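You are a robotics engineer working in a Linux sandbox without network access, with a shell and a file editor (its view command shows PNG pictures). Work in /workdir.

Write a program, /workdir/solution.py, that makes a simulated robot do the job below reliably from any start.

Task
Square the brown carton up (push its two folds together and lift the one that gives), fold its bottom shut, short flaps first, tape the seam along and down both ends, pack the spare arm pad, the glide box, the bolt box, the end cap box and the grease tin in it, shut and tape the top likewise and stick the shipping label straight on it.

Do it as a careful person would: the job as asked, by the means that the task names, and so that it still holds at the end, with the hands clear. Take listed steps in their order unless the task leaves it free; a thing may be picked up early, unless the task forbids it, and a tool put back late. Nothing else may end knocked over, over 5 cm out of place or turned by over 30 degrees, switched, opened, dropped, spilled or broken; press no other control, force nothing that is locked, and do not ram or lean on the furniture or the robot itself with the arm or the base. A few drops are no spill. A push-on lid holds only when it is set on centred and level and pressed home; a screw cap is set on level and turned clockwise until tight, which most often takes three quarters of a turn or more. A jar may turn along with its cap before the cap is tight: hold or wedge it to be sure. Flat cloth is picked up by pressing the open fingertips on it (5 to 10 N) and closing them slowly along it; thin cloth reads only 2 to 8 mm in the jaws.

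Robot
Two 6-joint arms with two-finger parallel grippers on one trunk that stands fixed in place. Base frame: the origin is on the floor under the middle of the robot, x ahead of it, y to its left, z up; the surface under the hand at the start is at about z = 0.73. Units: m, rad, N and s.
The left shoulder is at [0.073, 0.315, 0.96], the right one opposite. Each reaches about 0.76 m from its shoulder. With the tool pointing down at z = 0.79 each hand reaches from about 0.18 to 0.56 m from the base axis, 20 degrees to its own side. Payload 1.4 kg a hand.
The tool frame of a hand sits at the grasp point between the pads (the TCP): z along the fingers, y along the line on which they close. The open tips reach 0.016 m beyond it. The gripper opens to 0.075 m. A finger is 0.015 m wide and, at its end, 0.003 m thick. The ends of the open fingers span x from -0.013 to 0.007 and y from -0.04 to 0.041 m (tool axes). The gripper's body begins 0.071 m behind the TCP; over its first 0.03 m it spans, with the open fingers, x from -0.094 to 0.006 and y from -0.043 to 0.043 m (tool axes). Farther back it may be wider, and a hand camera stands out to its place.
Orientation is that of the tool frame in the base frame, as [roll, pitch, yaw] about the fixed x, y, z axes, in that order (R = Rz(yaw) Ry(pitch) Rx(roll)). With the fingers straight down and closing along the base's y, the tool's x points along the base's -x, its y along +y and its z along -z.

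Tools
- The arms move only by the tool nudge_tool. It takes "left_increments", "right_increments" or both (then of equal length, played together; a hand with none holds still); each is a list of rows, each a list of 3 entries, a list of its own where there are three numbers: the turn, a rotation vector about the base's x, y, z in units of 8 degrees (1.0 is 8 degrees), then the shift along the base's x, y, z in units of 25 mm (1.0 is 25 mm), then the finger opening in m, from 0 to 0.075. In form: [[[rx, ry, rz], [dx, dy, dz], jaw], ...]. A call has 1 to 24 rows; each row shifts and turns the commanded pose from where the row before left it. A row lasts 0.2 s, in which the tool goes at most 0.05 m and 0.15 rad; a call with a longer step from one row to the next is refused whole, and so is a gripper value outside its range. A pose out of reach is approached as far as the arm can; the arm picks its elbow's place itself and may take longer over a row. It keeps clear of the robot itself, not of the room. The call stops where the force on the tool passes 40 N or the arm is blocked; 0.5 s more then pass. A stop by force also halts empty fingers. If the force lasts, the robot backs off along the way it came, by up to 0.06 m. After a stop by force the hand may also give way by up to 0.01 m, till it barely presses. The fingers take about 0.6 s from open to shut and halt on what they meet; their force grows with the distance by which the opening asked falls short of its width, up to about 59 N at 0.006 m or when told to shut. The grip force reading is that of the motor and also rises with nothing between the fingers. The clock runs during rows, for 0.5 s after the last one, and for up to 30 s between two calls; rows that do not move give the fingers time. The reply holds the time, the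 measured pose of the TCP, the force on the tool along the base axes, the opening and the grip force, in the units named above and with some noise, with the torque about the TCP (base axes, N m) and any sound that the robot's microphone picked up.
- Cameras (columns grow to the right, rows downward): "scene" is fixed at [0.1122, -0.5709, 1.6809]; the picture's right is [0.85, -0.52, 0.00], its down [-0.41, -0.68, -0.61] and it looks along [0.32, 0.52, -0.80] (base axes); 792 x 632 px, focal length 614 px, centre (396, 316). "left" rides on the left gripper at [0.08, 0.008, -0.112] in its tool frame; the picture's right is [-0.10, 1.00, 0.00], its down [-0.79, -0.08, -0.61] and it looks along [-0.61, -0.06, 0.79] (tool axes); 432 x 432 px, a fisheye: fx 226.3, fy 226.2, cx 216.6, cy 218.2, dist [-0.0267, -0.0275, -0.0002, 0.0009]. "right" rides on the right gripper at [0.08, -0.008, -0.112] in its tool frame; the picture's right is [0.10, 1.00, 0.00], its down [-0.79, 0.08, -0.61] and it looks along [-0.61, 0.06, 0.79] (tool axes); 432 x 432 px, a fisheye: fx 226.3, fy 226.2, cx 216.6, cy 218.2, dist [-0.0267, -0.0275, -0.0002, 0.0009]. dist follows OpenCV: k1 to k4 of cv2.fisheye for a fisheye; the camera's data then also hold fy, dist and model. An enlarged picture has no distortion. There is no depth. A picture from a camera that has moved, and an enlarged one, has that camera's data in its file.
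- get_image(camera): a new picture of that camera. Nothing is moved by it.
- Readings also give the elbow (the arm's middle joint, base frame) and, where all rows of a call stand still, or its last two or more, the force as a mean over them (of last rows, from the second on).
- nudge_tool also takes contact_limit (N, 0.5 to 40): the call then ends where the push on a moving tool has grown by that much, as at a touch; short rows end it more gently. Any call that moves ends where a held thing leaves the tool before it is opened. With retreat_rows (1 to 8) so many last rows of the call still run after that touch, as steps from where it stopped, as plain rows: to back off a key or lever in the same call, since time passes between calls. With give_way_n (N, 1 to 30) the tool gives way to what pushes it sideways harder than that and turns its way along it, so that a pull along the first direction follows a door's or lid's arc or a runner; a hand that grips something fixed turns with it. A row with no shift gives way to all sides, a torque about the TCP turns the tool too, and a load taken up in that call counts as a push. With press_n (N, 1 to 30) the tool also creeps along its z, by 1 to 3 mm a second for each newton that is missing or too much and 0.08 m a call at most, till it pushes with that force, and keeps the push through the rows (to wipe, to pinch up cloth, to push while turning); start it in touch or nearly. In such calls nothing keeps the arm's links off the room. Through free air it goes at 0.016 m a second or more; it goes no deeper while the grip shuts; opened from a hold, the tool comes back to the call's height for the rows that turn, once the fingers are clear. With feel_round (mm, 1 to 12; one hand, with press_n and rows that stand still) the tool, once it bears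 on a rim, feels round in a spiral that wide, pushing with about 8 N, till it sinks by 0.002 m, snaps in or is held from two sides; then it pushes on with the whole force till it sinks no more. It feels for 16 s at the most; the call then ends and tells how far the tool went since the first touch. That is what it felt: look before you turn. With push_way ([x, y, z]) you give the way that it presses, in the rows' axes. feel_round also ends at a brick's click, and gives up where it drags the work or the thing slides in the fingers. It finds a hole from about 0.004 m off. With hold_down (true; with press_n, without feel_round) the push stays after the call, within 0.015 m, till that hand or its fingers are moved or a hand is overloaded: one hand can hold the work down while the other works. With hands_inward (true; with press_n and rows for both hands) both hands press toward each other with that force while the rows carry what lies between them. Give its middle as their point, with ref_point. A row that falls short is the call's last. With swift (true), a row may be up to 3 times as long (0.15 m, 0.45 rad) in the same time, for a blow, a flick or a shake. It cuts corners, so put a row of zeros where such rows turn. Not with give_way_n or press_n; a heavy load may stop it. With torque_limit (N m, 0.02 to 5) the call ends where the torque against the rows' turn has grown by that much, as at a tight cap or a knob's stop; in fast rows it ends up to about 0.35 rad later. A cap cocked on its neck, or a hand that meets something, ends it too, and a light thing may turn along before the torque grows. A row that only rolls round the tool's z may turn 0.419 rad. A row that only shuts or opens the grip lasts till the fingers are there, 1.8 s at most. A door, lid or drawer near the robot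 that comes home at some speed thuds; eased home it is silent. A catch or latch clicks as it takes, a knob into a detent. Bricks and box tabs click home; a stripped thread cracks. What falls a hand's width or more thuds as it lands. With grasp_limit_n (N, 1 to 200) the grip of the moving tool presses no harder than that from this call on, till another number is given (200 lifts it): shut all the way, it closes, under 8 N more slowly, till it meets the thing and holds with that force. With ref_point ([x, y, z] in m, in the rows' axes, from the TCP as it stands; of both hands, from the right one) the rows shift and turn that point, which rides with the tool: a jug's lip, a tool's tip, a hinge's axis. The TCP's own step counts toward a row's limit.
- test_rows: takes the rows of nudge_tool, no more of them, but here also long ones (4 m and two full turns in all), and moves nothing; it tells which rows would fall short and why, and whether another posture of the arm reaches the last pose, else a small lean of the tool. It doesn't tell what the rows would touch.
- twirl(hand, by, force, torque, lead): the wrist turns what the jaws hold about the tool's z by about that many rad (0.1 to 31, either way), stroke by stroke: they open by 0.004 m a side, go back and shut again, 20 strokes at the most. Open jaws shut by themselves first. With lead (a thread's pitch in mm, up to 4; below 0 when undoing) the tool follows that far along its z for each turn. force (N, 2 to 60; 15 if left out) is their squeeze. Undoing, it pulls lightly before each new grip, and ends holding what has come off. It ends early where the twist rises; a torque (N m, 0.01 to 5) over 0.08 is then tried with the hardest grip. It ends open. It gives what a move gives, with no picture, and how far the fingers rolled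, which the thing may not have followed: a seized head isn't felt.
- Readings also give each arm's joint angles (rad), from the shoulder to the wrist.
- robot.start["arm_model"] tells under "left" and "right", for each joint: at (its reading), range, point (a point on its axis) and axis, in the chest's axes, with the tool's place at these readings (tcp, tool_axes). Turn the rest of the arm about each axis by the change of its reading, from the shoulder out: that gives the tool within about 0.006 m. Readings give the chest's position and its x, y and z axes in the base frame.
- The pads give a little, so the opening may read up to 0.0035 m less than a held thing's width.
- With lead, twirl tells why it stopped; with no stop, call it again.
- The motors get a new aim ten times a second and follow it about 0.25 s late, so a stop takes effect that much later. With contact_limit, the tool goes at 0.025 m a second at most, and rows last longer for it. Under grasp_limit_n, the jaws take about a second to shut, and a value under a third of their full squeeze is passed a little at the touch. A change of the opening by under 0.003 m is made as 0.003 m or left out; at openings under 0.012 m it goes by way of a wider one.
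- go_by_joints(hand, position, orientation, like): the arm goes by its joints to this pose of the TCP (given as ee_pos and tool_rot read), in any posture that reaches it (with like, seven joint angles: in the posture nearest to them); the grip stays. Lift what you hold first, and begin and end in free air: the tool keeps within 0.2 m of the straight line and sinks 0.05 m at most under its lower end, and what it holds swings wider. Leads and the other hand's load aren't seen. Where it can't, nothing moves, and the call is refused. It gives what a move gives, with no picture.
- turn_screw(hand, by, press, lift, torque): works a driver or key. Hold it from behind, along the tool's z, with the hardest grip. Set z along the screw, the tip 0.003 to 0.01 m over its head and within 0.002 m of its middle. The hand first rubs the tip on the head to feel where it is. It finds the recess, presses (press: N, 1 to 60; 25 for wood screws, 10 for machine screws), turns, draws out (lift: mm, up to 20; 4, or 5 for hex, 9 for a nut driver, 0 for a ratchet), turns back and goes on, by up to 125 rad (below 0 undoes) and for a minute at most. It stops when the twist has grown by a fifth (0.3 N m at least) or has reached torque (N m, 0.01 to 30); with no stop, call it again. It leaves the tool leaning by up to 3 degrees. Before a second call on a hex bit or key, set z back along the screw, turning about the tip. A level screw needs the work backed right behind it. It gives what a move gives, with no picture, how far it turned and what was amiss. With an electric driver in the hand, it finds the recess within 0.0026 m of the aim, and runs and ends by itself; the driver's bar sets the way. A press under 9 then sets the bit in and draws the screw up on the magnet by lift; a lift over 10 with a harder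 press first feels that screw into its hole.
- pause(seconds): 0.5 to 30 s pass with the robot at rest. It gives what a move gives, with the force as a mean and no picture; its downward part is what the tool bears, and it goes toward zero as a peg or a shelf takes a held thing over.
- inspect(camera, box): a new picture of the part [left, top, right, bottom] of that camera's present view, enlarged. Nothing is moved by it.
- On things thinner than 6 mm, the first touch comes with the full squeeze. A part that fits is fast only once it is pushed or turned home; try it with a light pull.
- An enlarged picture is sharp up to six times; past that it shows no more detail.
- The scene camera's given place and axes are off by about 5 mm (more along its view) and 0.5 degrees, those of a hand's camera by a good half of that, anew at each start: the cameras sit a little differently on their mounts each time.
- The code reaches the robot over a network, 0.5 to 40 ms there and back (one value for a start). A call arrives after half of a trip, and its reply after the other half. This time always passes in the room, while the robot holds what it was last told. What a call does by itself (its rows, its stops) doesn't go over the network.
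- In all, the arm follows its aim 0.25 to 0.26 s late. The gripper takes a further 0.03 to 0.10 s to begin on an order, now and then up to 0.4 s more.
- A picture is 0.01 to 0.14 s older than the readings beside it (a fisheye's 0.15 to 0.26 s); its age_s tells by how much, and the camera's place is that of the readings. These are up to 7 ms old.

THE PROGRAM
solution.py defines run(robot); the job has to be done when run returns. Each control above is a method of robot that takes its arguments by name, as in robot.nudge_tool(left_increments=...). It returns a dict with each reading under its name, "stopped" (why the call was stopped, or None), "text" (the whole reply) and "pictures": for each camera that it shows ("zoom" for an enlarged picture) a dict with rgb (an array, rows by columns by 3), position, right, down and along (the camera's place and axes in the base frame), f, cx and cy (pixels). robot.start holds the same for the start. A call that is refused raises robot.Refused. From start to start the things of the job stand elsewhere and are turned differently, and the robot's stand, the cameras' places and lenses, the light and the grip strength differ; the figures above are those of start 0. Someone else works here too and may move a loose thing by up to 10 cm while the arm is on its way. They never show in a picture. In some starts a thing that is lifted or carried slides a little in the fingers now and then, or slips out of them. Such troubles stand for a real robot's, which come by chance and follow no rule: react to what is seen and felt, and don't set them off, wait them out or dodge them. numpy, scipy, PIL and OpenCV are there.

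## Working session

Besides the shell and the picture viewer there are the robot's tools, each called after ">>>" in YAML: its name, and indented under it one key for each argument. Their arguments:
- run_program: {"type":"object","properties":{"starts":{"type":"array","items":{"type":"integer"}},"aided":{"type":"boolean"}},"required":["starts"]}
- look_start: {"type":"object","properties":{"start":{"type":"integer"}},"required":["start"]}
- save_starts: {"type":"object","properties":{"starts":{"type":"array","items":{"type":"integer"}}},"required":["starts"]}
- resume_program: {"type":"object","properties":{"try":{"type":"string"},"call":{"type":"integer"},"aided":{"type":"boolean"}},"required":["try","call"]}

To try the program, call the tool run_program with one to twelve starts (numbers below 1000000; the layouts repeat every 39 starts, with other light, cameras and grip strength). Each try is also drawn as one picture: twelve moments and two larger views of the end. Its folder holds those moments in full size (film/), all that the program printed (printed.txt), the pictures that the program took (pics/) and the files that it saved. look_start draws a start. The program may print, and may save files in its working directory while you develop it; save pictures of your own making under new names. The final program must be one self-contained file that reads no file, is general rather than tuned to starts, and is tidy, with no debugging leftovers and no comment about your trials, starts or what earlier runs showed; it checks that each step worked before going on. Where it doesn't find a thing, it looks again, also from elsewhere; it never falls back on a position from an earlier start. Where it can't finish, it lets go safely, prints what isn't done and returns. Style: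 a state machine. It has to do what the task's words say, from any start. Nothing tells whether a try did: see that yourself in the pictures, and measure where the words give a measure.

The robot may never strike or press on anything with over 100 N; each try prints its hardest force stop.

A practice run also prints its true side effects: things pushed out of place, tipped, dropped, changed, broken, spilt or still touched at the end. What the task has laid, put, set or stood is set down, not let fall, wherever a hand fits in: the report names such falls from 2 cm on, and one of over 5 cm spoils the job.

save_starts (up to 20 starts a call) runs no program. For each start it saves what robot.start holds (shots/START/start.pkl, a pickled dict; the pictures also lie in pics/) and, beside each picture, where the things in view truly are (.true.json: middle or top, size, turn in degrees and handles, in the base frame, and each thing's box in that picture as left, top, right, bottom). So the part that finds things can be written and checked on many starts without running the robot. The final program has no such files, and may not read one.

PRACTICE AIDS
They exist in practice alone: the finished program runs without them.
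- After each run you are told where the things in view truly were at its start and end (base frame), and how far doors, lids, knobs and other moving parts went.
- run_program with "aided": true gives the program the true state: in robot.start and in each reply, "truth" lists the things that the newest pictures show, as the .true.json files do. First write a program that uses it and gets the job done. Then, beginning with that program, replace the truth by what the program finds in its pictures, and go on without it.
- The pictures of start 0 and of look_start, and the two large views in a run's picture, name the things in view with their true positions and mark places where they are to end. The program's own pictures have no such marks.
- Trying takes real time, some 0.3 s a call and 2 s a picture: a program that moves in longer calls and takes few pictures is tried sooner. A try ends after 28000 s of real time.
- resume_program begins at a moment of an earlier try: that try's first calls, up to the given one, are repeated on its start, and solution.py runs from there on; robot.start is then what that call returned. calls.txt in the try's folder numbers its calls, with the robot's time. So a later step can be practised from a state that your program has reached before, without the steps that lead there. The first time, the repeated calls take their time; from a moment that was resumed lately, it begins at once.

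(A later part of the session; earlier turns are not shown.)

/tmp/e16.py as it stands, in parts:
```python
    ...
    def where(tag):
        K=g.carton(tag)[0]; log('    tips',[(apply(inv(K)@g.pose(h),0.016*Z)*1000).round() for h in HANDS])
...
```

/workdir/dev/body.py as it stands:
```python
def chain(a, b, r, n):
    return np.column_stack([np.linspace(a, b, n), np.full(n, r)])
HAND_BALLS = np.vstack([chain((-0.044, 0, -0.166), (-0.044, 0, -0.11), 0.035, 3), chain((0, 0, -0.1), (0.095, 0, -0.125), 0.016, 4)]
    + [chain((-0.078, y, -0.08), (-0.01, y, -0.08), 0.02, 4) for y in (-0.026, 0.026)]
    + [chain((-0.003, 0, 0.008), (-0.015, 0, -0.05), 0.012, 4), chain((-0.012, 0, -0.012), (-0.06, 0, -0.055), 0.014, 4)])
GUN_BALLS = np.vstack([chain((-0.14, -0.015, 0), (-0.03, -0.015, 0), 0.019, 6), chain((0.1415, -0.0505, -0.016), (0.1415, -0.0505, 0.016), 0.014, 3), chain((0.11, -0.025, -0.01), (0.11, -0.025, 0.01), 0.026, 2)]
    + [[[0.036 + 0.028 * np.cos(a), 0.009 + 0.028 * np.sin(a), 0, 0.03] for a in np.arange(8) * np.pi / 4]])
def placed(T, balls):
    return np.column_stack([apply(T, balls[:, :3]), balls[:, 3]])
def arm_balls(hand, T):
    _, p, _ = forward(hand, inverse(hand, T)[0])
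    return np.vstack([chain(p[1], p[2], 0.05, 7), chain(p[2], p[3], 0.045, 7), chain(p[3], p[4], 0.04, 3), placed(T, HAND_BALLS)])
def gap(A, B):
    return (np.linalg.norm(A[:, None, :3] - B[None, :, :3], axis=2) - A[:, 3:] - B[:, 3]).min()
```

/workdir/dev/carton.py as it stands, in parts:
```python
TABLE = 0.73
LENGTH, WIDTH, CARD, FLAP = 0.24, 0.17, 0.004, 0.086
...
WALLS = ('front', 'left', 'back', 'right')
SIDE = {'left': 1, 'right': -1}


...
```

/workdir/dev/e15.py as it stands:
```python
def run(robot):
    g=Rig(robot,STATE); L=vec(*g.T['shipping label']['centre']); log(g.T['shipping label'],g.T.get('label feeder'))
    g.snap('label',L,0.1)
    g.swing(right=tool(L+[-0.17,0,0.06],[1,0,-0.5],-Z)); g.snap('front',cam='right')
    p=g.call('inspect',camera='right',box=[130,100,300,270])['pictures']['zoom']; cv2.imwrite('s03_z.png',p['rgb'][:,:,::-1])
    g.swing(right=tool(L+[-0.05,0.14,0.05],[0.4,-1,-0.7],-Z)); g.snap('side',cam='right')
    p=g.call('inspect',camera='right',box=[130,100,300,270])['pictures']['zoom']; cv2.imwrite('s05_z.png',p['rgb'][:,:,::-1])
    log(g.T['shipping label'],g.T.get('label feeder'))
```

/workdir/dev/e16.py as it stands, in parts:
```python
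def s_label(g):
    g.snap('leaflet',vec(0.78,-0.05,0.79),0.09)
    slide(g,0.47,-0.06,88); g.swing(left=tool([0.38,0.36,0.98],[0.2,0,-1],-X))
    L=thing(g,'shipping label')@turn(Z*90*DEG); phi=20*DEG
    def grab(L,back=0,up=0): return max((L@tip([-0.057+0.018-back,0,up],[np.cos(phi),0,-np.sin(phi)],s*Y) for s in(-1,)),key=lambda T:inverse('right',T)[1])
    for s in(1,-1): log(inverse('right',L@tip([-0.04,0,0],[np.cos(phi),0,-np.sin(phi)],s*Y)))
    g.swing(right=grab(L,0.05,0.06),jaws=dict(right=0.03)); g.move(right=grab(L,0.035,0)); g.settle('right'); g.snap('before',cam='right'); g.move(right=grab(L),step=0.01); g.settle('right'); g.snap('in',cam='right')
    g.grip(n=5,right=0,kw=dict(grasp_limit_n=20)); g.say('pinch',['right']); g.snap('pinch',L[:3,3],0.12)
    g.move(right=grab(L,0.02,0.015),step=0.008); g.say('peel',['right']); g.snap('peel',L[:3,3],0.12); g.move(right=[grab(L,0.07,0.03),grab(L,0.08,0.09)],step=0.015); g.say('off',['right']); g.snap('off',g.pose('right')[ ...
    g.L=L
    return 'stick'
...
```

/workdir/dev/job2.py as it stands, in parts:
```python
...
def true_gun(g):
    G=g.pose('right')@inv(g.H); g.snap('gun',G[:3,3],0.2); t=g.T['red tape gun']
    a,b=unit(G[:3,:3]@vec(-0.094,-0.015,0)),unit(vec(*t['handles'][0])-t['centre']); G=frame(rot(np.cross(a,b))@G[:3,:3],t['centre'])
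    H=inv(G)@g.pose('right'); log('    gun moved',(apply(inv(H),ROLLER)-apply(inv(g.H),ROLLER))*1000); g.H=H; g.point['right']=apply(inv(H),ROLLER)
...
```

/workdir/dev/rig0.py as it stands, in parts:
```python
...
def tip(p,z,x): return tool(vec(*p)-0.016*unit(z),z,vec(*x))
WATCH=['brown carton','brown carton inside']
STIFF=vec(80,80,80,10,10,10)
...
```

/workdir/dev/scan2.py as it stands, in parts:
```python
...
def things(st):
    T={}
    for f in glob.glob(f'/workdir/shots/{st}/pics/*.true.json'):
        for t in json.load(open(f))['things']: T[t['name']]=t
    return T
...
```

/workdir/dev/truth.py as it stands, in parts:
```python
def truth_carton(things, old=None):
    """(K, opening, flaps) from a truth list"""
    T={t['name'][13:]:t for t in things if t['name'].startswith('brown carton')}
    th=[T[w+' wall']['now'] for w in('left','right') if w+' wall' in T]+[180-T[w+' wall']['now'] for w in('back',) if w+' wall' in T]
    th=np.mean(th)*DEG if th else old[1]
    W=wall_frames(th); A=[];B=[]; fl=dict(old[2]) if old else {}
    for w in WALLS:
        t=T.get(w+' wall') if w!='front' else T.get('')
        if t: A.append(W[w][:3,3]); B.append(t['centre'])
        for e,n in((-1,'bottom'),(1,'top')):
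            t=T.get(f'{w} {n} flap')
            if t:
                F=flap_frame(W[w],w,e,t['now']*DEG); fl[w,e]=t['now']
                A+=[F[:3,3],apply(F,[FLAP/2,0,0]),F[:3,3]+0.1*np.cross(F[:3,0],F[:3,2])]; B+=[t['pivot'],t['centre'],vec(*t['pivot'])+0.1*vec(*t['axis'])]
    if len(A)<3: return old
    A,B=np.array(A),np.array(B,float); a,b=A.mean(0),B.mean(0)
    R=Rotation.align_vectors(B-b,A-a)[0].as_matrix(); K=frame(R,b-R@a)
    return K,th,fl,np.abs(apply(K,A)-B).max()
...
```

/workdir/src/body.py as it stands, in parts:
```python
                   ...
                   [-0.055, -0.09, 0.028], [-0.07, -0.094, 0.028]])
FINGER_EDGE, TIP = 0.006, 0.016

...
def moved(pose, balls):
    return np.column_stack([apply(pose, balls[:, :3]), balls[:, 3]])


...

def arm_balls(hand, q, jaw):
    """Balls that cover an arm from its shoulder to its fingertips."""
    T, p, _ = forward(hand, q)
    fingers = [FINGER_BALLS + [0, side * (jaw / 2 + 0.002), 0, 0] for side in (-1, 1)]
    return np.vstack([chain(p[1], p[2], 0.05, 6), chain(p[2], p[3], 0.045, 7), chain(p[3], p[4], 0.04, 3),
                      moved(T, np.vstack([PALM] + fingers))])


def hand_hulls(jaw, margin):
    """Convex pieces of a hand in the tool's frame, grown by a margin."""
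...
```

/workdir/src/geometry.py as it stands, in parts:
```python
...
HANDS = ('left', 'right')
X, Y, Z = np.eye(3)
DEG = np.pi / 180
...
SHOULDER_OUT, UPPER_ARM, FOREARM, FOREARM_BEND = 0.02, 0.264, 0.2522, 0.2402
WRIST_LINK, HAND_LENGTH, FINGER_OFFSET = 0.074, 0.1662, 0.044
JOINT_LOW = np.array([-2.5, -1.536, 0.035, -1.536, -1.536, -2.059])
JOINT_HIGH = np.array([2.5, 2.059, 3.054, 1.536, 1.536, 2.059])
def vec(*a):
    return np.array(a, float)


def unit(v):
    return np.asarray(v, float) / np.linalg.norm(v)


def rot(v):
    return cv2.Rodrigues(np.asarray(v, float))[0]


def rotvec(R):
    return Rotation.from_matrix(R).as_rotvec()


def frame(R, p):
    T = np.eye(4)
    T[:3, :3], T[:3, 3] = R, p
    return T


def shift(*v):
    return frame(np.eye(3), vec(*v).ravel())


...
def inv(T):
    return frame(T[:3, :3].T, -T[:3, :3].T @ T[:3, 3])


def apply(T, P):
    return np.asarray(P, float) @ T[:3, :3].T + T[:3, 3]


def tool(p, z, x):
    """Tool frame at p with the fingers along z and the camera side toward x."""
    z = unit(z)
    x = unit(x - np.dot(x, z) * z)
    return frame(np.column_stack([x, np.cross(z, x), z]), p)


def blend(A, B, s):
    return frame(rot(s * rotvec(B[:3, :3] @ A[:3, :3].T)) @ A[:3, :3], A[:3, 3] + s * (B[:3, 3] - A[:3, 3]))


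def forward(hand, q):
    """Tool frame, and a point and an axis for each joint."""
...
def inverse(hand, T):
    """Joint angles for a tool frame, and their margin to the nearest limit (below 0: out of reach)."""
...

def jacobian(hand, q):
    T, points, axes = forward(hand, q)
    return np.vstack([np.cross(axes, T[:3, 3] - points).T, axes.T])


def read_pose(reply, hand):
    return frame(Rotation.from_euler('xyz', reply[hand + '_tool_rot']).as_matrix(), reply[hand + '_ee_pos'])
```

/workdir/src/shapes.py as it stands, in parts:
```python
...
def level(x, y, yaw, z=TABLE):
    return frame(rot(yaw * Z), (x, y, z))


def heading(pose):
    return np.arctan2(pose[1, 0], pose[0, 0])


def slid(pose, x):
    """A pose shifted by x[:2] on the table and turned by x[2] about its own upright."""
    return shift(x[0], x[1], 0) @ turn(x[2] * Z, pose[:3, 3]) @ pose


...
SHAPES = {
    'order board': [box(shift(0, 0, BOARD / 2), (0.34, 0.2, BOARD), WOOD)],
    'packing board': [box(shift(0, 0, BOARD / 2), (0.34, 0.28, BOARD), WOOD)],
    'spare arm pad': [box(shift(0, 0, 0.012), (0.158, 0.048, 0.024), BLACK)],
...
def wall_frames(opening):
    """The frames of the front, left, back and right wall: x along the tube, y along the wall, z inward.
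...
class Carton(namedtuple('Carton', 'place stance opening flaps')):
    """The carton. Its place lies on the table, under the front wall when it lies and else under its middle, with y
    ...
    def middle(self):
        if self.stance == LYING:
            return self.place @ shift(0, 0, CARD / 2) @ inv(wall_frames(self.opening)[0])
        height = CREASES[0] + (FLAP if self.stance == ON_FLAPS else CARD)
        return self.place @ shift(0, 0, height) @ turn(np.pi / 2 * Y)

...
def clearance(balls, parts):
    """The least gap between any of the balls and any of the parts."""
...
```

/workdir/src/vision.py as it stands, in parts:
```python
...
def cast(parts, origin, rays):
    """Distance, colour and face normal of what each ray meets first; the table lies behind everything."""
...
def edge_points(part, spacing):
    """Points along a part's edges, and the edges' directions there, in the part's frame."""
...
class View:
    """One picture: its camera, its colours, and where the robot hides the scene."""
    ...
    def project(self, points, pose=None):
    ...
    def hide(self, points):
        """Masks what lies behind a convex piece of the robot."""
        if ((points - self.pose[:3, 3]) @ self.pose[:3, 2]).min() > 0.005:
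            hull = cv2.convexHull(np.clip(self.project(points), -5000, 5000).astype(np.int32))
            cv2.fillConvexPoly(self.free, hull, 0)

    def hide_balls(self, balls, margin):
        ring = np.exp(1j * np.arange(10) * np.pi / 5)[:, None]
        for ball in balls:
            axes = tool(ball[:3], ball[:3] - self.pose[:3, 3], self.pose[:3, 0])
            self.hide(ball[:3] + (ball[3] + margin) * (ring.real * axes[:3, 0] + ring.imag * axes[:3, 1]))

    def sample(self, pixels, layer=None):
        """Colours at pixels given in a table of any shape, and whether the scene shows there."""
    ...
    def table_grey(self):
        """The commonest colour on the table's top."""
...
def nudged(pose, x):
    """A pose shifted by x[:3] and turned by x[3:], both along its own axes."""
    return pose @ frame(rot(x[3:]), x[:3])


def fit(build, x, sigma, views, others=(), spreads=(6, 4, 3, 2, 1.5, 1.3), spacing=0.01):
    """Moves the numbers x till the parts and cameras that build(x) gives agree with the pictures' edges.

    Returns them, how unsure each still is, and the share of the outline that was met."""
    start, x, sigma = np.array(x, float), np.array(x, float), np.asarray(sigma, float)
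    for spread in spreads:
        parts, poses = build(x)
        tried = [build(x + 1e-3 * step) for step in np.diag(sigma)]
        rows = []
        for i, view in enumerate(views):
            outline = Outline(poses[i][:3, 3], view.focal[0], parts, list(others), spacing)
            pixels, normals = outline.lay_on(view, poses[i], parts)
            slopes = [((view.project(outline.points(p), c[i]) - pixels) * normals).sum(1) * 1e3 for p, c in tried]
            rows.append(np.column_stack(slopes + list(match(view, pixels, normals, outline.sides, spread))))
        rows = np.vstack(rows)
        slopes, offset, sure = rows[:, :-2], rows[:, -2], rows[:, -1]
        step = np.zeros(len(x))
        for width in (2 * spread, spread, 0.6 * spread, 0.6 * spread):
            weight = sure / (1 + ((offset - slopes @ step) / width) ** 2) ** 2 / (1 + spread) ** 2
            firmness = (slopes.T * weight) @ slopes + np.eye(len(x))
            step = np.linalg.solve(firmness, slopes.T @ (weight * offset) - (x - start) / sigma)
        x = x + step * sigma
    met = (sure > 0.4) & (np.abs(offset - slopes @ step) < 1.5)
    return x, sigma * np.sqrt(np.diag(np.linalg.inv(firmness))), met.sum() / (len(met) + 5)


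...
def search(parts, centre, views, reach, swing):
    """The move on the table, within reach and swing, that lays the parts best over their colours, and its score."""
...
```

```bash
cd /workdir; cat > src/arms.py <<'E'


# ---------------------------------------------------------------- moving

STIFFNESS = vec(80, 80, 80, 9.6, 9.6, 9.6)
FRICTION = vec(0.006, 0.021, 0.0165, 0.017, 0.02, 0.014)
FIXED = [box(shift(0, 0, 0.89), (0.25, 0.84, 0.08), GREY), box(shift(0.75, 0, TABLE - 0.05), (1.0, 3.0, 0.1), GREY)]
ROOM = 0.025


class Trouble(Exception):
    """A step didn't go as it should."""


class Arm:
    """One arm: how its readings stray from the truth, what it was last told, and what it bears."""

    def __init__(self, hand, reply):
        self.hand, self.side = hand, SIDE[hand]
        self.stray = np.zeros(9)
        self.jaw, self.held, self.point = 0.075, None, TIP * Z
        self.start_over(reply)

    def start_over(self, reply):
        self.told = read_pose(reply, self.hand)
        self.goal = self.true_pose(inverse(self.hand, self.told)[0], self.stray)
        self.lead, self.bias, self.push = np.zeros(6), np.zeros(6), np.zeros(3)

    def true_pose(self, angles, stray):
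        """Where the tool is when the joints read these angles; stray holds six joint offsets and a shift."""
        return shift(stray[6:]) @ forward(self.hand, angles + stray[:6])[0]

    def angles(self, pose):
        """The joint readings at which the tool truly has this pose, and their margin to the joints' ends."""
        true, margin = inverse(self.hand, shift(-self.stray[6:]) @ pose)
        angles = true - self.stray[:6]
        return angles, min(margin, (angles - JOINT_LOW).min(), (JOINT_HIGH - angles).min())

    def easiest(self, make, options, margin=0.1):
        """The first pose that make gives for the options which is well within reach, or else the nearest to it."""
        best = (-np.inf, None)
        for option in options:
            pose = make(option)
            best = max(best, (self.angles(pose)[1], pose), key=lambda pair: pair[0])
            if best[0] > margin:
                break
        return best[1]

    def balls(self, angles, jaw):
        balls = arm_balls(self.hand, angles + self.stray[:6], jaw) + np.r_[self.stray[6:], 0]
        if self.held:
            balls = np.vstack([balls, moved(self.true_pose(angles, self.stray) @ self.held.pose, self.held.balls)])
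        return balls

    def sag(self, angles, push):
        """How far the soft joints give under a push and under the weight of what is held."""
        pose, points, axes = forward(self.hand, angles + self.stray[:6])
        torque = np.cross(axes, apply(pose, self.point) - points) @ push
        if self.held:
            torque += np.cross(axes, (pose @ self.held.pose)[:3, 3] - points) @ Z * self.held.weight
        return torque / STIFFNESS


class Arms:
    """Moves both arms in true coordinates, making up for their stray, friction and softness."""

    def __init__(self, robot):
        self.robot, self.reply = robot, robot.start
        self.arm = {hand: Arm(hand, robot.start) for hand in HANDS}
        self.heard = []

    def __getitem__(self, hand):
        return self.arm[hand]

    def call(self, name, **arguments):
        try:
            self.reply = getattr(self.robot, name)(**arguments)
        except self.robot.Refused as refusal:
            raise Trouble(f'{name} was refused: {refusal}') from refusal
        self.heard.append(str(self.reply.get('heard') or ''))

    def read(self, hand):
        return inverse(hand, read_pose(self.reply, hand))[0]

    def pose(self, hand):
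        return self[hand].true_pose(self.read(hand), self[hand].stray)

    def tip(self, hand):
        return apply(self.pose(hand), self[hand].point)

    def opening(self, hand):
        return self.reply[hand + '_opening']

    def force(self, hand):
        """The push of a hand at rest, reckoned from how far its joints lag their aim."""
        arm, angles = self[hand], self.read(hand)
        lag = inverse(hand, arm.told)[0] - angles - arm.lead * FRICTION - arm.sag(angles, np.zeros(3))
        give = np.column_stack([arm.sag(angles, way) - arm.sag(angles, 0 * way) for way in np.eye(3)])
        return np.linalg.lstsq(give / FRICTION[:, None], lag / FRICTION, rcond=None)[0]

    def play(self, paths, jaws=None, pushes=None, rest=2, **options):
        """Takes each hand through its poses, a row each; jaws and pushes are one value, or a list of one for each."""
        count = max(map(len, paths.values()))
        aims = {hand: self.aims(self[hand], path, (jaws or {}).get(hand), (pushes or {}).get(hand), count, rest)
                for hand, path in paths.items()}
        rows = {hand: [] for hand in paths}
        for k in range(count + rest):
            pieces = max(pieces_between(self[hand].told, aims[hand][k][0], 0.049, 0.148) for hand in paths)
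            for hand in paths:
                arm, (aim, jaw) = self[hand], aims[hand][k]
                spin = rotvec(aim[:3, :3] @ arm.told[:3, :3].T) / (8 * DEG * pieces)
                rows[hand] += [[spin.tolist(), ((aim - arm.told)[:3, 3] / (0.025 * pieces)).tolist(), jaw]] * pieces
                arm.told, arm.jaw = aim, jaw
        total = len(rows[hand])
        for part in np.array_split(np.arange(total), -(-total // 24)):
            self.call('nudge_tool', **{hand + '_increments': [rows[hand][k] for k in part] for hand in rows}, **options)
            if self.reply['stopped']:
                for hand in paths:
                    self[hand].start_over(self.reply)
                raise Trouble(self.reply['stopped'])

    @staticmethod
    def aims(arm, path, jaw, push, count, rest):
        """What the arm must be told, row by row, so that it follows a path with a push."""
        jaws = np.atleast_1d(arm.jaw if jaw is None else jaw)
        pushes = np.atleast_2d(arm.push if push is None else push)
        if len(pushes) == 1:
            pushes = np.linspace(arm.push, pushes[0], min(count, 4) + 1)[1:]
        last, aims = arm.angles(arm.goal)[0], []
        for k in range(count + rest):
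            arm.goal, arm.push = path[min(k, len(path) - 1)], pushes[min(k, len(pushes) - 1)]
            angles = arm.angles(arm.goal)[0]
            arm.lead, last = np.clip(arm.lead + (angles - last) / 0.004, -1, 1), angles
            aim = angles + arm.lead * FRICTION + arm.bias + arm.sag(angles, arm.push)
            aim = np.clip(aim, JOINT_LOW + 0.004 + [0, 0, 0.36, 0, 0, 0], JOINT_HIGH - 0.004)
            aims.append((forward(arm.hand, aim)[0], float(jaws[min(k, len(jaws) - 1)])))
        return aims

    def move(self, goals, step=0.03, **rest):
        """Takes each hand straight to a pose, or through a list of them, keeping pace with the other hand."""
        ways = {hand: [self[hand].goal] + (goal if isinstance(goal, list) else [goal]) for hand, goal in goals.items()}
        paths = {hand: [] for hand in ways}
        for k in range(1, max(map(len, ways.values()))):
            legs = {hand: (way[min(k - 1, len(way) - 1)], way[min(k, len(way) - 1)]) for hand, way in ways.items()}
            count = max(pieces_between(a, b, step, 0.12) for a, b in legs.values())
            for hand, (a, b) in legs.items():
                paths[hand] += [blend(a, b, (i + 1) / count) for i in range(count)]
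        self.play(paths, **rest)

    def stay(self, rows=1, jaws=None, pushes=None, **options):
        """Changes the jaws or the pushes where the hands stand."""
        self.play({hand: [self[hand].goal] * rows for hand in {**(jaws or {}), **(pushes or {})}}, jaws, pushes, **options)

    def wait(self, seconds):
        self.call('pause', seconds=seconds)

    def settle(self, *hands):
        """Takes out what friction has left of the way, in free air."""
        for _ in range(2):
            paths = {}
            for hand in hands:
                arm = self[hand]
                error = arm.angles(arm.goal)[0] - self.read(hand)
                off = np.abs(error) > 0.005
                if off.any():
                    arm.bias = np.clip(arm.bias + off * error * np.where(error * arm.lead > 0, 1, 0.7), -0.04, 0.04)
                    arm.lead = np.where(off, np.sign(error), arm.lead)
                    paths[hand] = [arm.goal]
            if paths:
                self.play(paths)

    def anchor(self, hand):
        """Makes the arm's command known again after a stop, by naming the present pose outright."""
        arm, reply = self[hand], self.reply
        self.call('go_by_joints', hand=hand, position=reply[hand + '_ee_pos'], orientation=reply[hand + '_tool_rot'],
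                  like=reply[hand + '_joint angles'])
        arm.start_over(reply)

    def gaps(self, angles, jaws, obstacles):
        """The room that each arm has from its surroundings and from itself, and that between the two."""
        balls = [self[hand].balls(angles[i], jaws[i]) for i, hand in enumerate(HANDS)]
        own = [min(clearance(b[UPPER_BALLS:], obstacles + FIXED), ball_gap(b[:UPPER_BALLS], b[ARM_BALLS:]))
               for b in balls]
        return vec(*own, ball_gap(*balls))

    def route(self, start, end, jaws, obstacles):
        """The shortest row of postures found that takes both arms from start to end with room to spare."""
        ends = [(angles, self.gaps(angles, jaws, obstacles)) for angles in (start, end)]
        moving = np.abs(end - start).max(1, keepdims=True) > 0

        def roomy(angles):
            need = np.min([gaps + 0.04 * np.abs(angles - at).max() * np.r_[moving[:, 0], 1] for at, gaps in ends], 0)
            return (self.gaps(angles, jaws, obstacles) > np.minimum(need, ROOM) - 0.004).all()

        def free(way):
            return all(map(roomy, way[1:-1])) and all(
                roomy(angles) for a, b in zip(way, way[1:]) for angles in np.linspace(a, b, int(np.abs(b - a).max() / 0.06) + 2))

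        chance, ways = np.random.default_rng(0), [[start, end]]
        for k in range(1200):
            shares = np.sort(chance.random((1 + k % 2, 2, 1)), 0)
            swerve = chance.normal(size=(1 + k % 2, 2, 6)) * chance.uniform(0.1, 0.6) * moving
            between = np.clip(start + shares * (end - start) + swerve, JOINT_LOW + [0.1, 0.1, 0.6, 0.1, 0.1, 0.1], JOINT_HIGH - 0.1)
            ways.append([start, *np.where(moving, between, start), end])
        for way in sorted(ways, key=lambda way: np.linalg.norm(np.diff(way, axis=0) * [1, 1, 1, 0.7, 0.7, 0.4], axis=(1, 2)).sum()):
            if free(way):
                return way
        raise Trouble('no free way for the arms')

    def travel(self, goals, obstacles, jaws=None):
        """Takes the hands through free air to poses, round whatever is in the way."""
        for hand, goal in goals.items():
            if self[hand].angles(goal)[1] < -0.05:
                raise Trouble(f'out of reach for the {hand} hand')
        start = np.array([self[hand].angles(self[hand].goal)[0] for hand in HANDS])
        end = np.array([self[hand].angles(goals.get(hand, self[hand].goal))[0] for hand in HANDS])
        widths = [max(self[hand].jaw, (jaws or {}).get(hand, 0)) for hand in HANDS]
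        way = self.route(start, end, widths, obstacles)
        paths = {hand: [] for hand in goals}
        for a, b in zip(way, way[1:]):
            fine = {hand: [self[hand].true_pose(angles[HANDS.index(hand)], self[hand].stray) for angles in np.linspace(a, b, 9)]
                    for hand in goals}
            count = max(pieces_between(p, q, 0.04 / 8, 0.135 / 8) for poses in fine.values() for p, q in zip(poses, poses[1:]))
            for hand in goals:
                self[hand].bias = np.zeros(6)
                paths[hand] += [self[hand].true_pose(angles[HANDS.index(hand)], self[hand].stray)
                                for angles in np.linspace(a, b, count + 1)[1:]]
        self.play(paths, jaws)
E
cat >> src/geometry.py <<'E'


def pieces_between(A, B, length, angle):
    """In how many pieces the way between two poses must be cut to keep each within a length and an angle."""
    longest = max(np.linalg.norm((B - A)[:3, 3]) / length, np.linalg.norm(rotvec(B[:3, :3] @ A[:3, :3].T)) / angle)
    return max(1, int(np.ceil(longest - 1e-6)))


def poke(p, z, x=-X):
    """Tool frame with the fingertips at p."""
    return tool(np.asarray(p) - TIP * unit(z), z, x)


def raised(pose, height):
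    return shift(0, 0, height) @ pose
E
python3 - <<'E'
s=open('/workdir/src/geometry.py').read()
s=s.replace("X, Y, Z = np.eye(3)","SIDE = {'left': 1, 'right': -1}\nX, Y, Z = np.eye(3)")
s=s.replace("WRIST_LINK, HAND_LENGTH, FINGER_OFFSET = 0.074, 0.1662, 0.044","WRIST_LINK, HAND_LENGTH, FINGER_OFFSET, TIP = 0.074, 0.1662, 0.044, 0.016")
a=s.index('def jacobian'); b=s.index('def read_pose'); s=s[:a]+s[b:]
open('/workdir/src/geometry.py','w').write(s)
s=open('/workdir/src/body.py').read()
s=s.replace("FINGER_EDGE, TIP = 0.006, 0.016","FINGER_EDGE = 0.006\nUPPER_BALLS, ARM_BALLS = 6, 16")
s=s.replace('''def arm_balls''','''def ball_gap(some, others):
    return (np.linalg.norm(some[:, None, :3] - others[:, :3], axis=2) - some[:, 3:] - others[:, 3]).min()


def arm_balls''')
open('/workdir/src/body.py','w').write(s)
E
cat > src/eyes.py <<'E'


# ---------------------------------------------------------------- knowing where things are

ITEMS = ('spare arm pad', 'glide box', 'bolt box', 'grease tin', 'end cap box')
CAMERAS = ('scene',) + HANDS
STRAY_SIGMA = vec(0.007, 0.005, 0.004, 0.05, 0.02, 0.04, 0.003, 0.004, 0.002)
MOUNT_SIGMA = {'scene': vec(0.005, 0.005, 0.008, 0.009, 0.009, 0.009)}
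MOUNT_SIGMA['left'] = MOUNT_SIGMA['right'] = vec(0.002, 0.002, 0.003, 0.005, 0.005, 0.005)
SHAKE_SIGMA = vec(0.0007, 0.0007, 0.0007, 0.004, 0.004, 0.004)
WRIST_LEVER = 0.21
FLAT = 1.5 * DEG

Held = namedtuple('Held', 'name pose balls weight')


class Eyes:
    """Keeps the places of the carton and the other things, and brings them up to date from pictures."""

    def __init__(self, robot, arms):
        self.robot, self.arms = robot, arms
        self.mount = {camera: np.zeros(6) for camera in CAMERAS}
        self.fitting = {hand: inv(read_pose(robot.start, hand)) @ View(robot.start['pictures'][hand]).pose for hand in HANDS}
        self.grey, self.things, self.carton = {}, {}, None

    def camera_pose(self, view, stray, mount):
        if view.camera == 'scene':
            return nudged(view.pose_told, mount)
        return nudged(self.arms[view.camera].true_pose(view.angles, stray) @ self.fitting[view.camera], mount)

    def look(self, camera):
        return self.view_of(camera, self.robot.get_image(camera=camera)['pictures'][camera])

    def view_of(self, camera, picture):
        """A picture with its camera's true pose, its colours balanced and the arms masked."""
        view = View(picture)
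        view.camera, view.pose_told, stray = camera, view.pose, None
        if camera in HANDS:
            view.angles, stray = inverse(camera, view.pose @ inv(self.fitting[camera]))[0], self.arms[camera].stray
        view.pose = self.camera_pose(view, stray, self.mount[camera])
        for hand in HANDS:
            angles, jaw = self.arms.read(hand), self.arms.opening(hand)
            balls = self.arms[hand].balls(angles, jaw, False)
            view.hide_balls(balls[:ARM_BALLS - 3] if hand == camera else balls, 0.008)
            for hull in hand_hulls(jaw, 0.0025) if hand == camera else ():
                view.hide(apply(self.arms.pose(hand), hull))
        if camera not in self.grey:
            self.grey[camera] = view.table_grey()
        view.tints -= self.grey[camera]
        return view

    def parts(self, *but):
        """All that is known to be there, the held things too, but for those named."""
        poses = dict(self.things)
        poses.update({arm.held.name: self.arms.pose(arm.hand) @ arm.held.pose for arm in self.arms.arm.values() if arm.held})
        parts = [part for name, pose in poses.items() if name not in but for part in placed(pose, SHAPES[name])]
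        return parts + (self.carton.parts() if self.carton and 'carton' not in but else [])

    @staticmethod
    def hunt(shape, guess, views, reach, swing):
        """The pose near a guess at which a shape lies best over its colours, and its score."""
        sectors, found = int(np.ceil(swing / 0.4)) or 1, []
        for yaw in np.linspace(-swing, swing, 2 * sectors + 1)[1::2]:
            pose = slid(guess, (0, 0, yaw))
            move, score = search(placed(pose, shape), pose[:3, 3], views, reach, swing / sectors)
            found.append((slid(pose, move), score))
        return max(found, key=lambda pair: pair[1])

    def first_look(self, views):
        """Finds the carton and the boards roughly, each in the picture that shows it best."""
        flat = Carton(np.eye(4), LYING, FLAT, np.zeros(4))
        wanted = {'carton': (flat.parts(), level(0.45, 0.08, 0), 0.22, 0.8),
                  'order board': (SHAPES['order board'], level(0.52, 0.36, 0), 0.22, 0.6),
                  'packing board': (SHAPES['packing board'], level(0.52, -0.38, 0), 0.22, 0.6)}
        for name, (shape, guess, reach, swing) in wanted.items():
            found = [(self.hunt(shape, guess, [view], reach, swing), view.camera) for view in views]
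            (pose, score), _ = max(found, key=lambda one: one[0][1] * (1.5 if one[1] == 'scene' else 1))
            if score < 0.15:
                raise Trouble(f"can't see the {name}")
            self.things[name] = pose
        self.carton = flat._replace(place=self.things.pop('carton'))

    def find_small_things(self, views):
        """Finds what lies on the two boards."""
        order, packing = (raised(self.things[name], BOARD) for name in ('order board', 'packing board'))
        wanted = {name: (SHAPES[name], order, 0 if SHAPES[name][0].disc else np.pi / 2) for name in ITEMS}
        wanted['gun'] = (SHAPES['gun'], raised(packing, GUN_HEIGHT), 0.8)
        wanted['feeder'] = (SHAPES['feeder'] + placed(LABEL_ON_FEEDER, SHAPES['label']), packing, 0.8)
        for name, (shape, guess, swing) in wanted.items():
            self.things[name], score = self.hunt(shape, guess, views, 0.18, swing)
            if score < 0.05:
                raise Trouble(f"can't see the {name}")
        self.things['label'] = self.things['feeder'] @ LABEL_ON_FEEDER

    def calibrate(self, views, spreads):
        """Fits the strays of the arms, the mounts of the cameras and the places of all things to the pictures."""
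        names, carton = list(self.things), self.carton.parts()

        def unpack(x):
            strays = dict(zip(HANDS, x[:18].reshape(2, 9) + np.outer(x[[3, 12]], WRIST_LEVER * np.eye(9)[6])))
            return strays, dict(zip(CAMERAS, x[18:36].reshape(3, 6))), x[36:].reshape(-1, 3)

        def build(x):
            strays, mounts, moves = unpack(x)
            parts = placed(slid(self.carton.place, moves[0]) @ inv(self.carton.place), carton)
            for name, move in zip(names, moves[1:]):
                parts += placed(slid(self.things[name], move), SHAPES[name])
            return parts, [self.camera_pose(view, strays.get(view.camera), mounts[view.camera]) for view in views]

        strays = [self.arms[hand].stray - self.arms[hand].stray[3] * WRIST_LEVER * np.eye(9)[6] for hand in HANDS]
        x = np.concatenate(strays + [self.mount[camera] for camera in CAMERAS] + [np.zeros(3 + 3 * len(names))])
        sigma = np.concatenate([STRAY_SIGMA] * 2 + [MOUNT_SIGMA[c] for c in CAMERAS] + [(0.03, 0.03, 0.1)] * (1 + len(names)))
        x, _, met = fit(build, x, sigma, views, spreads=spreads, spacing=0.015, likely=0 * x)
        strays, self.mount, moves = unpack(x)
        self.carton = self.carton._replace(place=slid(self.carton.place, moves[0]))
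        self.things = {name: slid(self.things[name], move) for name, move in zip(names, moves[1:])}
        for hand in HANDS:
            self.arms[hand].set_stray(strays[hand])
        for view in views:
            view.pose = self.camera_pose(view, strays.get(view.camera), self.mount[view.camera])
        return met
E
python3 - <<'E'
s=open('/workdir/src/vision.py').read()
s=s.replace("spacing=0.01):\n    \"\"\"Moves","spacing=0.01, likely=None):\n    \"\"\"Moves")
s=s.replace("start, x, sigma = np.array(x, float), np.array(x, float), np.asarray(sigma, float)","likely, x, sigma = (np.array(a, float) for a in (x if likely is None else likely, x, sigma))")
s=s.replace("(x - start) / sigma","(x - likely) / sigma")
open('/workdir/src/vision.py','w').write(s)
s=open('/workdir/src/arms.py').read()
s=s.replace('''    def angles(self, pose):''','''    def set_stray(self, stray):
        self.goal, self.stray = self.true_pose(self.angles(self.goal)[0], stray), stray

    def angles(self, pose):''')
s=s.replace("def balls(self, angles, jaw):","def balls(self, angles, jaw, loaded=True):").replace("        if self.held:\n            balls =","        if self.held and loaded:\n            balls =")
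open('/workdir/src/arms.py','w').write(s)
E
cat > dev/lab.py <<'E'
import sys,os,glob,pickle,json,time
MODULES=('geometry','shapes','body','vision','arms','eyes','poses','job')
for f in MODULES:
    if os.path.exists('/workdir/src/%s.py'%f): exec(compile(open('/workdir/src/%s.py'%f).read(),'/workdir/src/%s.py'%f,'exec'))
exec(open('/workdir/dev/common.py').read())
def load(f):
    d=pickle.load(open(f,'rb')); d['cam']['rgb']=cv2.imread(f[:-4]+'.png')[:,:,::-1]; return d
def sheet(ims,cols,f='/workdir/view/m.png',scale=1):
    h=max(i.shape[0] for i in ims); w=max(i.shape[1] for i in ims); rows=-(-len(ims)//cols); M=np.zeros((rows*h,cols*w,3),np.uint8)
    for n,i in enumerate(ims): M[n//cols*h:n//cols*h+i.shape[0],n%cols*w:n%cols*w+i.shape[1]]=i
    cv2.imwrite(f,cv2.resize(M,None,fx=scale,fy=scale,interpolation=cv2.INTER_AREA))
def which(d):
    if d['cam'].get('model')!='fisheye': return 'scene'
    return min(HANDS,key=lambda h:np.linalg.norm(vec(*d['cam']['position'])-apply(read_pose(d['last'],h),[0.08,0,-0.112])))
def start_of(n): return pickle.load(open('/workdir/shots/%s/start.pkl'%n,'rb'))
class Fake:
    class Refused(Exception): pass
    def __init__(s,n): s.start=start_of(n)
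E
cat > dev/common.py <<'E'
np.set_printoptions(precision=3,suppress=True,linewidth=190)
WALLS=('front','left','back','right')
def truth_carton(things, old=None):
    T={t['name'][13:]:t for t in things if t['name'].startswith('brown carton')}
    th=[T[w+' wall']['now'] for w in('left','right') if w+' wall' in T]+[180-T[w+' wall']['now'] for w in('back',) if w+' wall' in T]
    if not th and not old: return None
    th=np.mean(th)*DEG if th else old[1]
    W=dict(zip(WALLS,wall_frames(th))); A=[];B=[]; fl=dict(old[2]) if old else {}
    for i,w in enumerate(WALLS):
        t=T.get(w+' wall') if w!='front' else T.get('')
        if t: A.append(W[w][:3,3]); B.append(t['centre'])
        for e,n in((-1,'bottom'),(1,'top')):
            t=T.get(f'{w} {n} flap')
            if t:
                a=t['now']*DEG; out=e*np.cos(a)*X+np.sin(a)*Z; inw=np.cos(a)*Z-e*np.sin(a)*X
                F=W[w]@frame(np.column_stack([out,np.cross(inw,out),inw]),e*CREASES[i%2]*X); fl[w,e]=t['now']
                A+=[F[:3,3],apply(F,[FLAP/2,0,0]),F[:3,3]+0.1*np.cross(F[:3,0],F[:3,2])]; B+=[t['pivot'],t['centre'],vec(*t['pivot'])+0.1*vec(*t['axis'])]
    if len(A)<3: return old
    A,B=np.array(A),np.array(B,float); a,b=A.mean(0),B.mean(0)
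    R=Rotation.align_vectors(B-b,A-a)[0].as_matrix()
    return frame(R,b-R@a),th,fl
NAMES={'order board':('order board',90),'packing board':('packing board',90),'label feeder':('feeder',90),'shipping label':('label',90),'red tape gun':('gun',0)}
def true_poses(things):
    P={}
    for t in things:
        n,a=NAMES.get(t['name'],(t['name'],0))
        if n in SHAPES: P[n]=frame(rot(Z*(t.get('yaw',0)+a)*DEG),t['centre'])@shift(0,0,0 if n in('gun','label') else -SHAPES[n][0].half[2])
    return P
def off(A,B,period=180): return '%5.1f %5.1f %5.1f mm %4.1f deg'%(*(A-B)[:3,3]*1000,((heading(A)-heading(B))/DEG+period/2)%period-period/2)
def draw(view,rgb,parts,k=1,col=(0,255,0),im=None,others=[]):
    if im is None:
        im=cv2.resize(np.ascontiguousarray(rgb[:,:,::-1]),None,fx=k,fy=k,interpolation=cv2.INTER_CUBIC)
    if not parts: return im
    P=np.vstack([apply(p.pose,edge_points(p,0.004)[0]) for p in parts]); o=view.pose[:3,3]; d=np.linalg.norm(P-o,axis=1)
    ok=(cast(parts+others,o,(P-o)/d[:,None])[0]>d-0.002)&view.sample(view.project(P))[1]
    u=((view.project(P[ok])+0.5)*k-0.5).round().astype(int); im[u[:,1].clip(0,im.shape[0]-1),u[:,0].clip(0,im.shape[1]-1)]=col
    return im
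E
cat > dev/t10.py <<'E'
exec(open('/workdir/dev/lab.py').read())
O=pickle.load(open('/workdir/dev/cams.pkl','rb'))
for run in sorted(glob.glob('/workdir/runs/061*'))[:int(sys.argv[1])]:
    D=[load(f) for f in sorted(glob.glob(run+'/s*.pkl'))]; things=[t for d in D for t in d['truth']]; P=true_poses(things); K=truth_carton(things)
    r=Fake(run.split('start')[1]); A=Arms(r); E=Eyes(r,A); V=[]; t=time.time()
    for i in [0,1,2,3,4,5,6,7,15,16,17,18,19]:
        A.reply=D[i]['last']; V.append(E.view_of(which(D[i]),D[i]['cam']))
        if len(sys.argv)>2: v=View(D[i]['cam']); print(i,v.table_grey())
    E.first_look(V[:3]); print(run[-2:],'first',time.time()-t,off(E.carton.middle(),K[0]),*[off(E.things[n],P[n]) for n in E.things if n in P],sep=' | ')
    m=E.calibrate(V,(14,10,7,5,3)); print('   cal',round(m,2),time.time()-t)
    E.find_small_things(V[:3]); print('   small',time.time()-t); m=E.calibrate(V,(4,3,2,1.5,1.3)); print('   cal',round(m,2),time.time()-t)
    G=K[0]@inv(E.carton.middle()); print('   gauge',off(E.carton.middle(),K[0]),'open',K[1]/DEG)
    for n in P: print('    ',n[:8].ljust(8),off(G@E.things[n],P[n]))
    oo=[o for o in O if o['run']==run]
    for h in HANDS:
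        e=[]
        for d,o in zip(D,oo):
            if which(d)==h and o['u'][:3].max()<0.0025:
                A.reply=d['last']; v=E.view_of(h,d['cam']); c=vec(0,0,0.17); e.append(apply(G@v.pose,c)-apply(o['true'],c))
        print('    ',h,(A[h].stray[:6]/DEG).round(1),A[h].stray[6:]*1000,(E.mount[h][:3]*1000).round(1),'err',(np.mean(e,0)*1000).round(1),(np.std(e,0)*1000).round(1))
E
python3 dev/t10.py 1 g
```

```text
0 [ 0.099 -0.119  4.982]
1 [ 0.026 -0.073  5.151]
2 [ 0.003 -0.063  5.172]
3 [ 0.028 -0.073  5.157]
4 [ 0.026 -0.071  5.134]
5 [ 0.026 -0.071  5.171]
6 [ 0.023 -0.069  5.234]
7 [ 0.023 -0.068  5.243]
15 [ 0.004 -0.063  5.16 ]
16 [ 0.004 -0.063  5.079]
17 [ 0.005 -0.064  5.091]
18 [ 0.004 -0.064  5.131]
19 [ 0.004 -0.064  5.111]
t0 | first | 2.6951904296875 |   0.7  11.9  -0.8 mm -1.5 deg |   5.7   3.7   0.0 mm -0.9 deg |  -5.7  -2.3   0.0 mm -1.6 deg
   cal 0.73 3.706972360610962
   small 5.856893539428711
   cal 0.67 7.930656433105469
   gauge  -2.5  -2.7  -0.8 mm -0.2 deg open 2.0
     spare ar  -0.6   4.0   1.0 mm -3.6 deg
     glide bo  -1.0   1.3   0.9 mm -3.8 deg
     bolt box  -0.4   1.7   0.9 mm -4.6 deg
     end cap   -1.3  -0.4   1.0 mm -0.1 deg
     grease t   0.0   0.6   1.0 mm 90.0 deg
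     label      0.2   1.0   0.6 mm  0.2 deg
     order bo  -1.8   1.0   1.0 mm -0.0 deg
     feeder    -2.9   1.7   0.6 mm  0.5 deg
     packing   -0.2   0.4   0.6 mm -0.0 deg
     gun       -0.6  -0.2   0.6 mm  0.5 deg
     left [-0.   0.3  0.1  5.5 -0.2  0.5] [21.877 -1.566 -2.069] [0.6 1.1 0.8] err [3.3 1.1 2.6] [0.7 1.1 1.7]
     right [ 0.   0.1  0.1 -2.4 -0.5 -0.9] [-10.552   0.678   0.827] [-0.1  1.1 -2.3] err [ 1.5 -0.8  0.4] [1.1 1.4 0.9]
```

```bash
cd /workdir; cat >> dev/t10.py <<'E'
    if len(sys.argv)>2:
        ims=[]
        for v,i in list(zip(V,[0,1,2,3,4,5,6,7,15,16,17,18,19]))[1:5]:
            if v.camera=='left':
                im=draw(v,D[i]['cam']['rgb'],E.parts(),k=2.5); c=(v.project(E.things['order board'][:3,3])[0]*2.5).astype(int).clip(250,830); ims.append(im[c[1]-250:c[1]+250,c[0]-250:c[0]+250])
        sheet(ims,3); print([(t['name'],t['yaw'],t['size']) for t in D[0]['truth'] if 'carton' not in t['name'] and 'yaw' in t])
E
python3 dev/t10.py 1 g | tail -1
```

```text
[('spare arm pad', 89.0, [0.16, 0.05, 0.024]), ('glide box', 89.0, [0.075, 0.05, 0.038]), ('bolt box', 89.0, [0.06, 0.04, 0.03]), ('end cap box', 179.0, [0.055, 0.04, 0.034]), ('grease tin', 89.0, [0.052, 0.052, 0.03]), ('shipping label', -91.0, [0.076, 0.114, 0.0]), ('order board', 89.0, [0.2, 0.34, 0.012]), ('label feeder', -91.0, [0.12, 0.118, 0.075]), ('packing board', -91.0, [0.28, 0.34, 0.012]), ('red tape gun', -1.0, [0.307, 0.125, 0.058])]
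```

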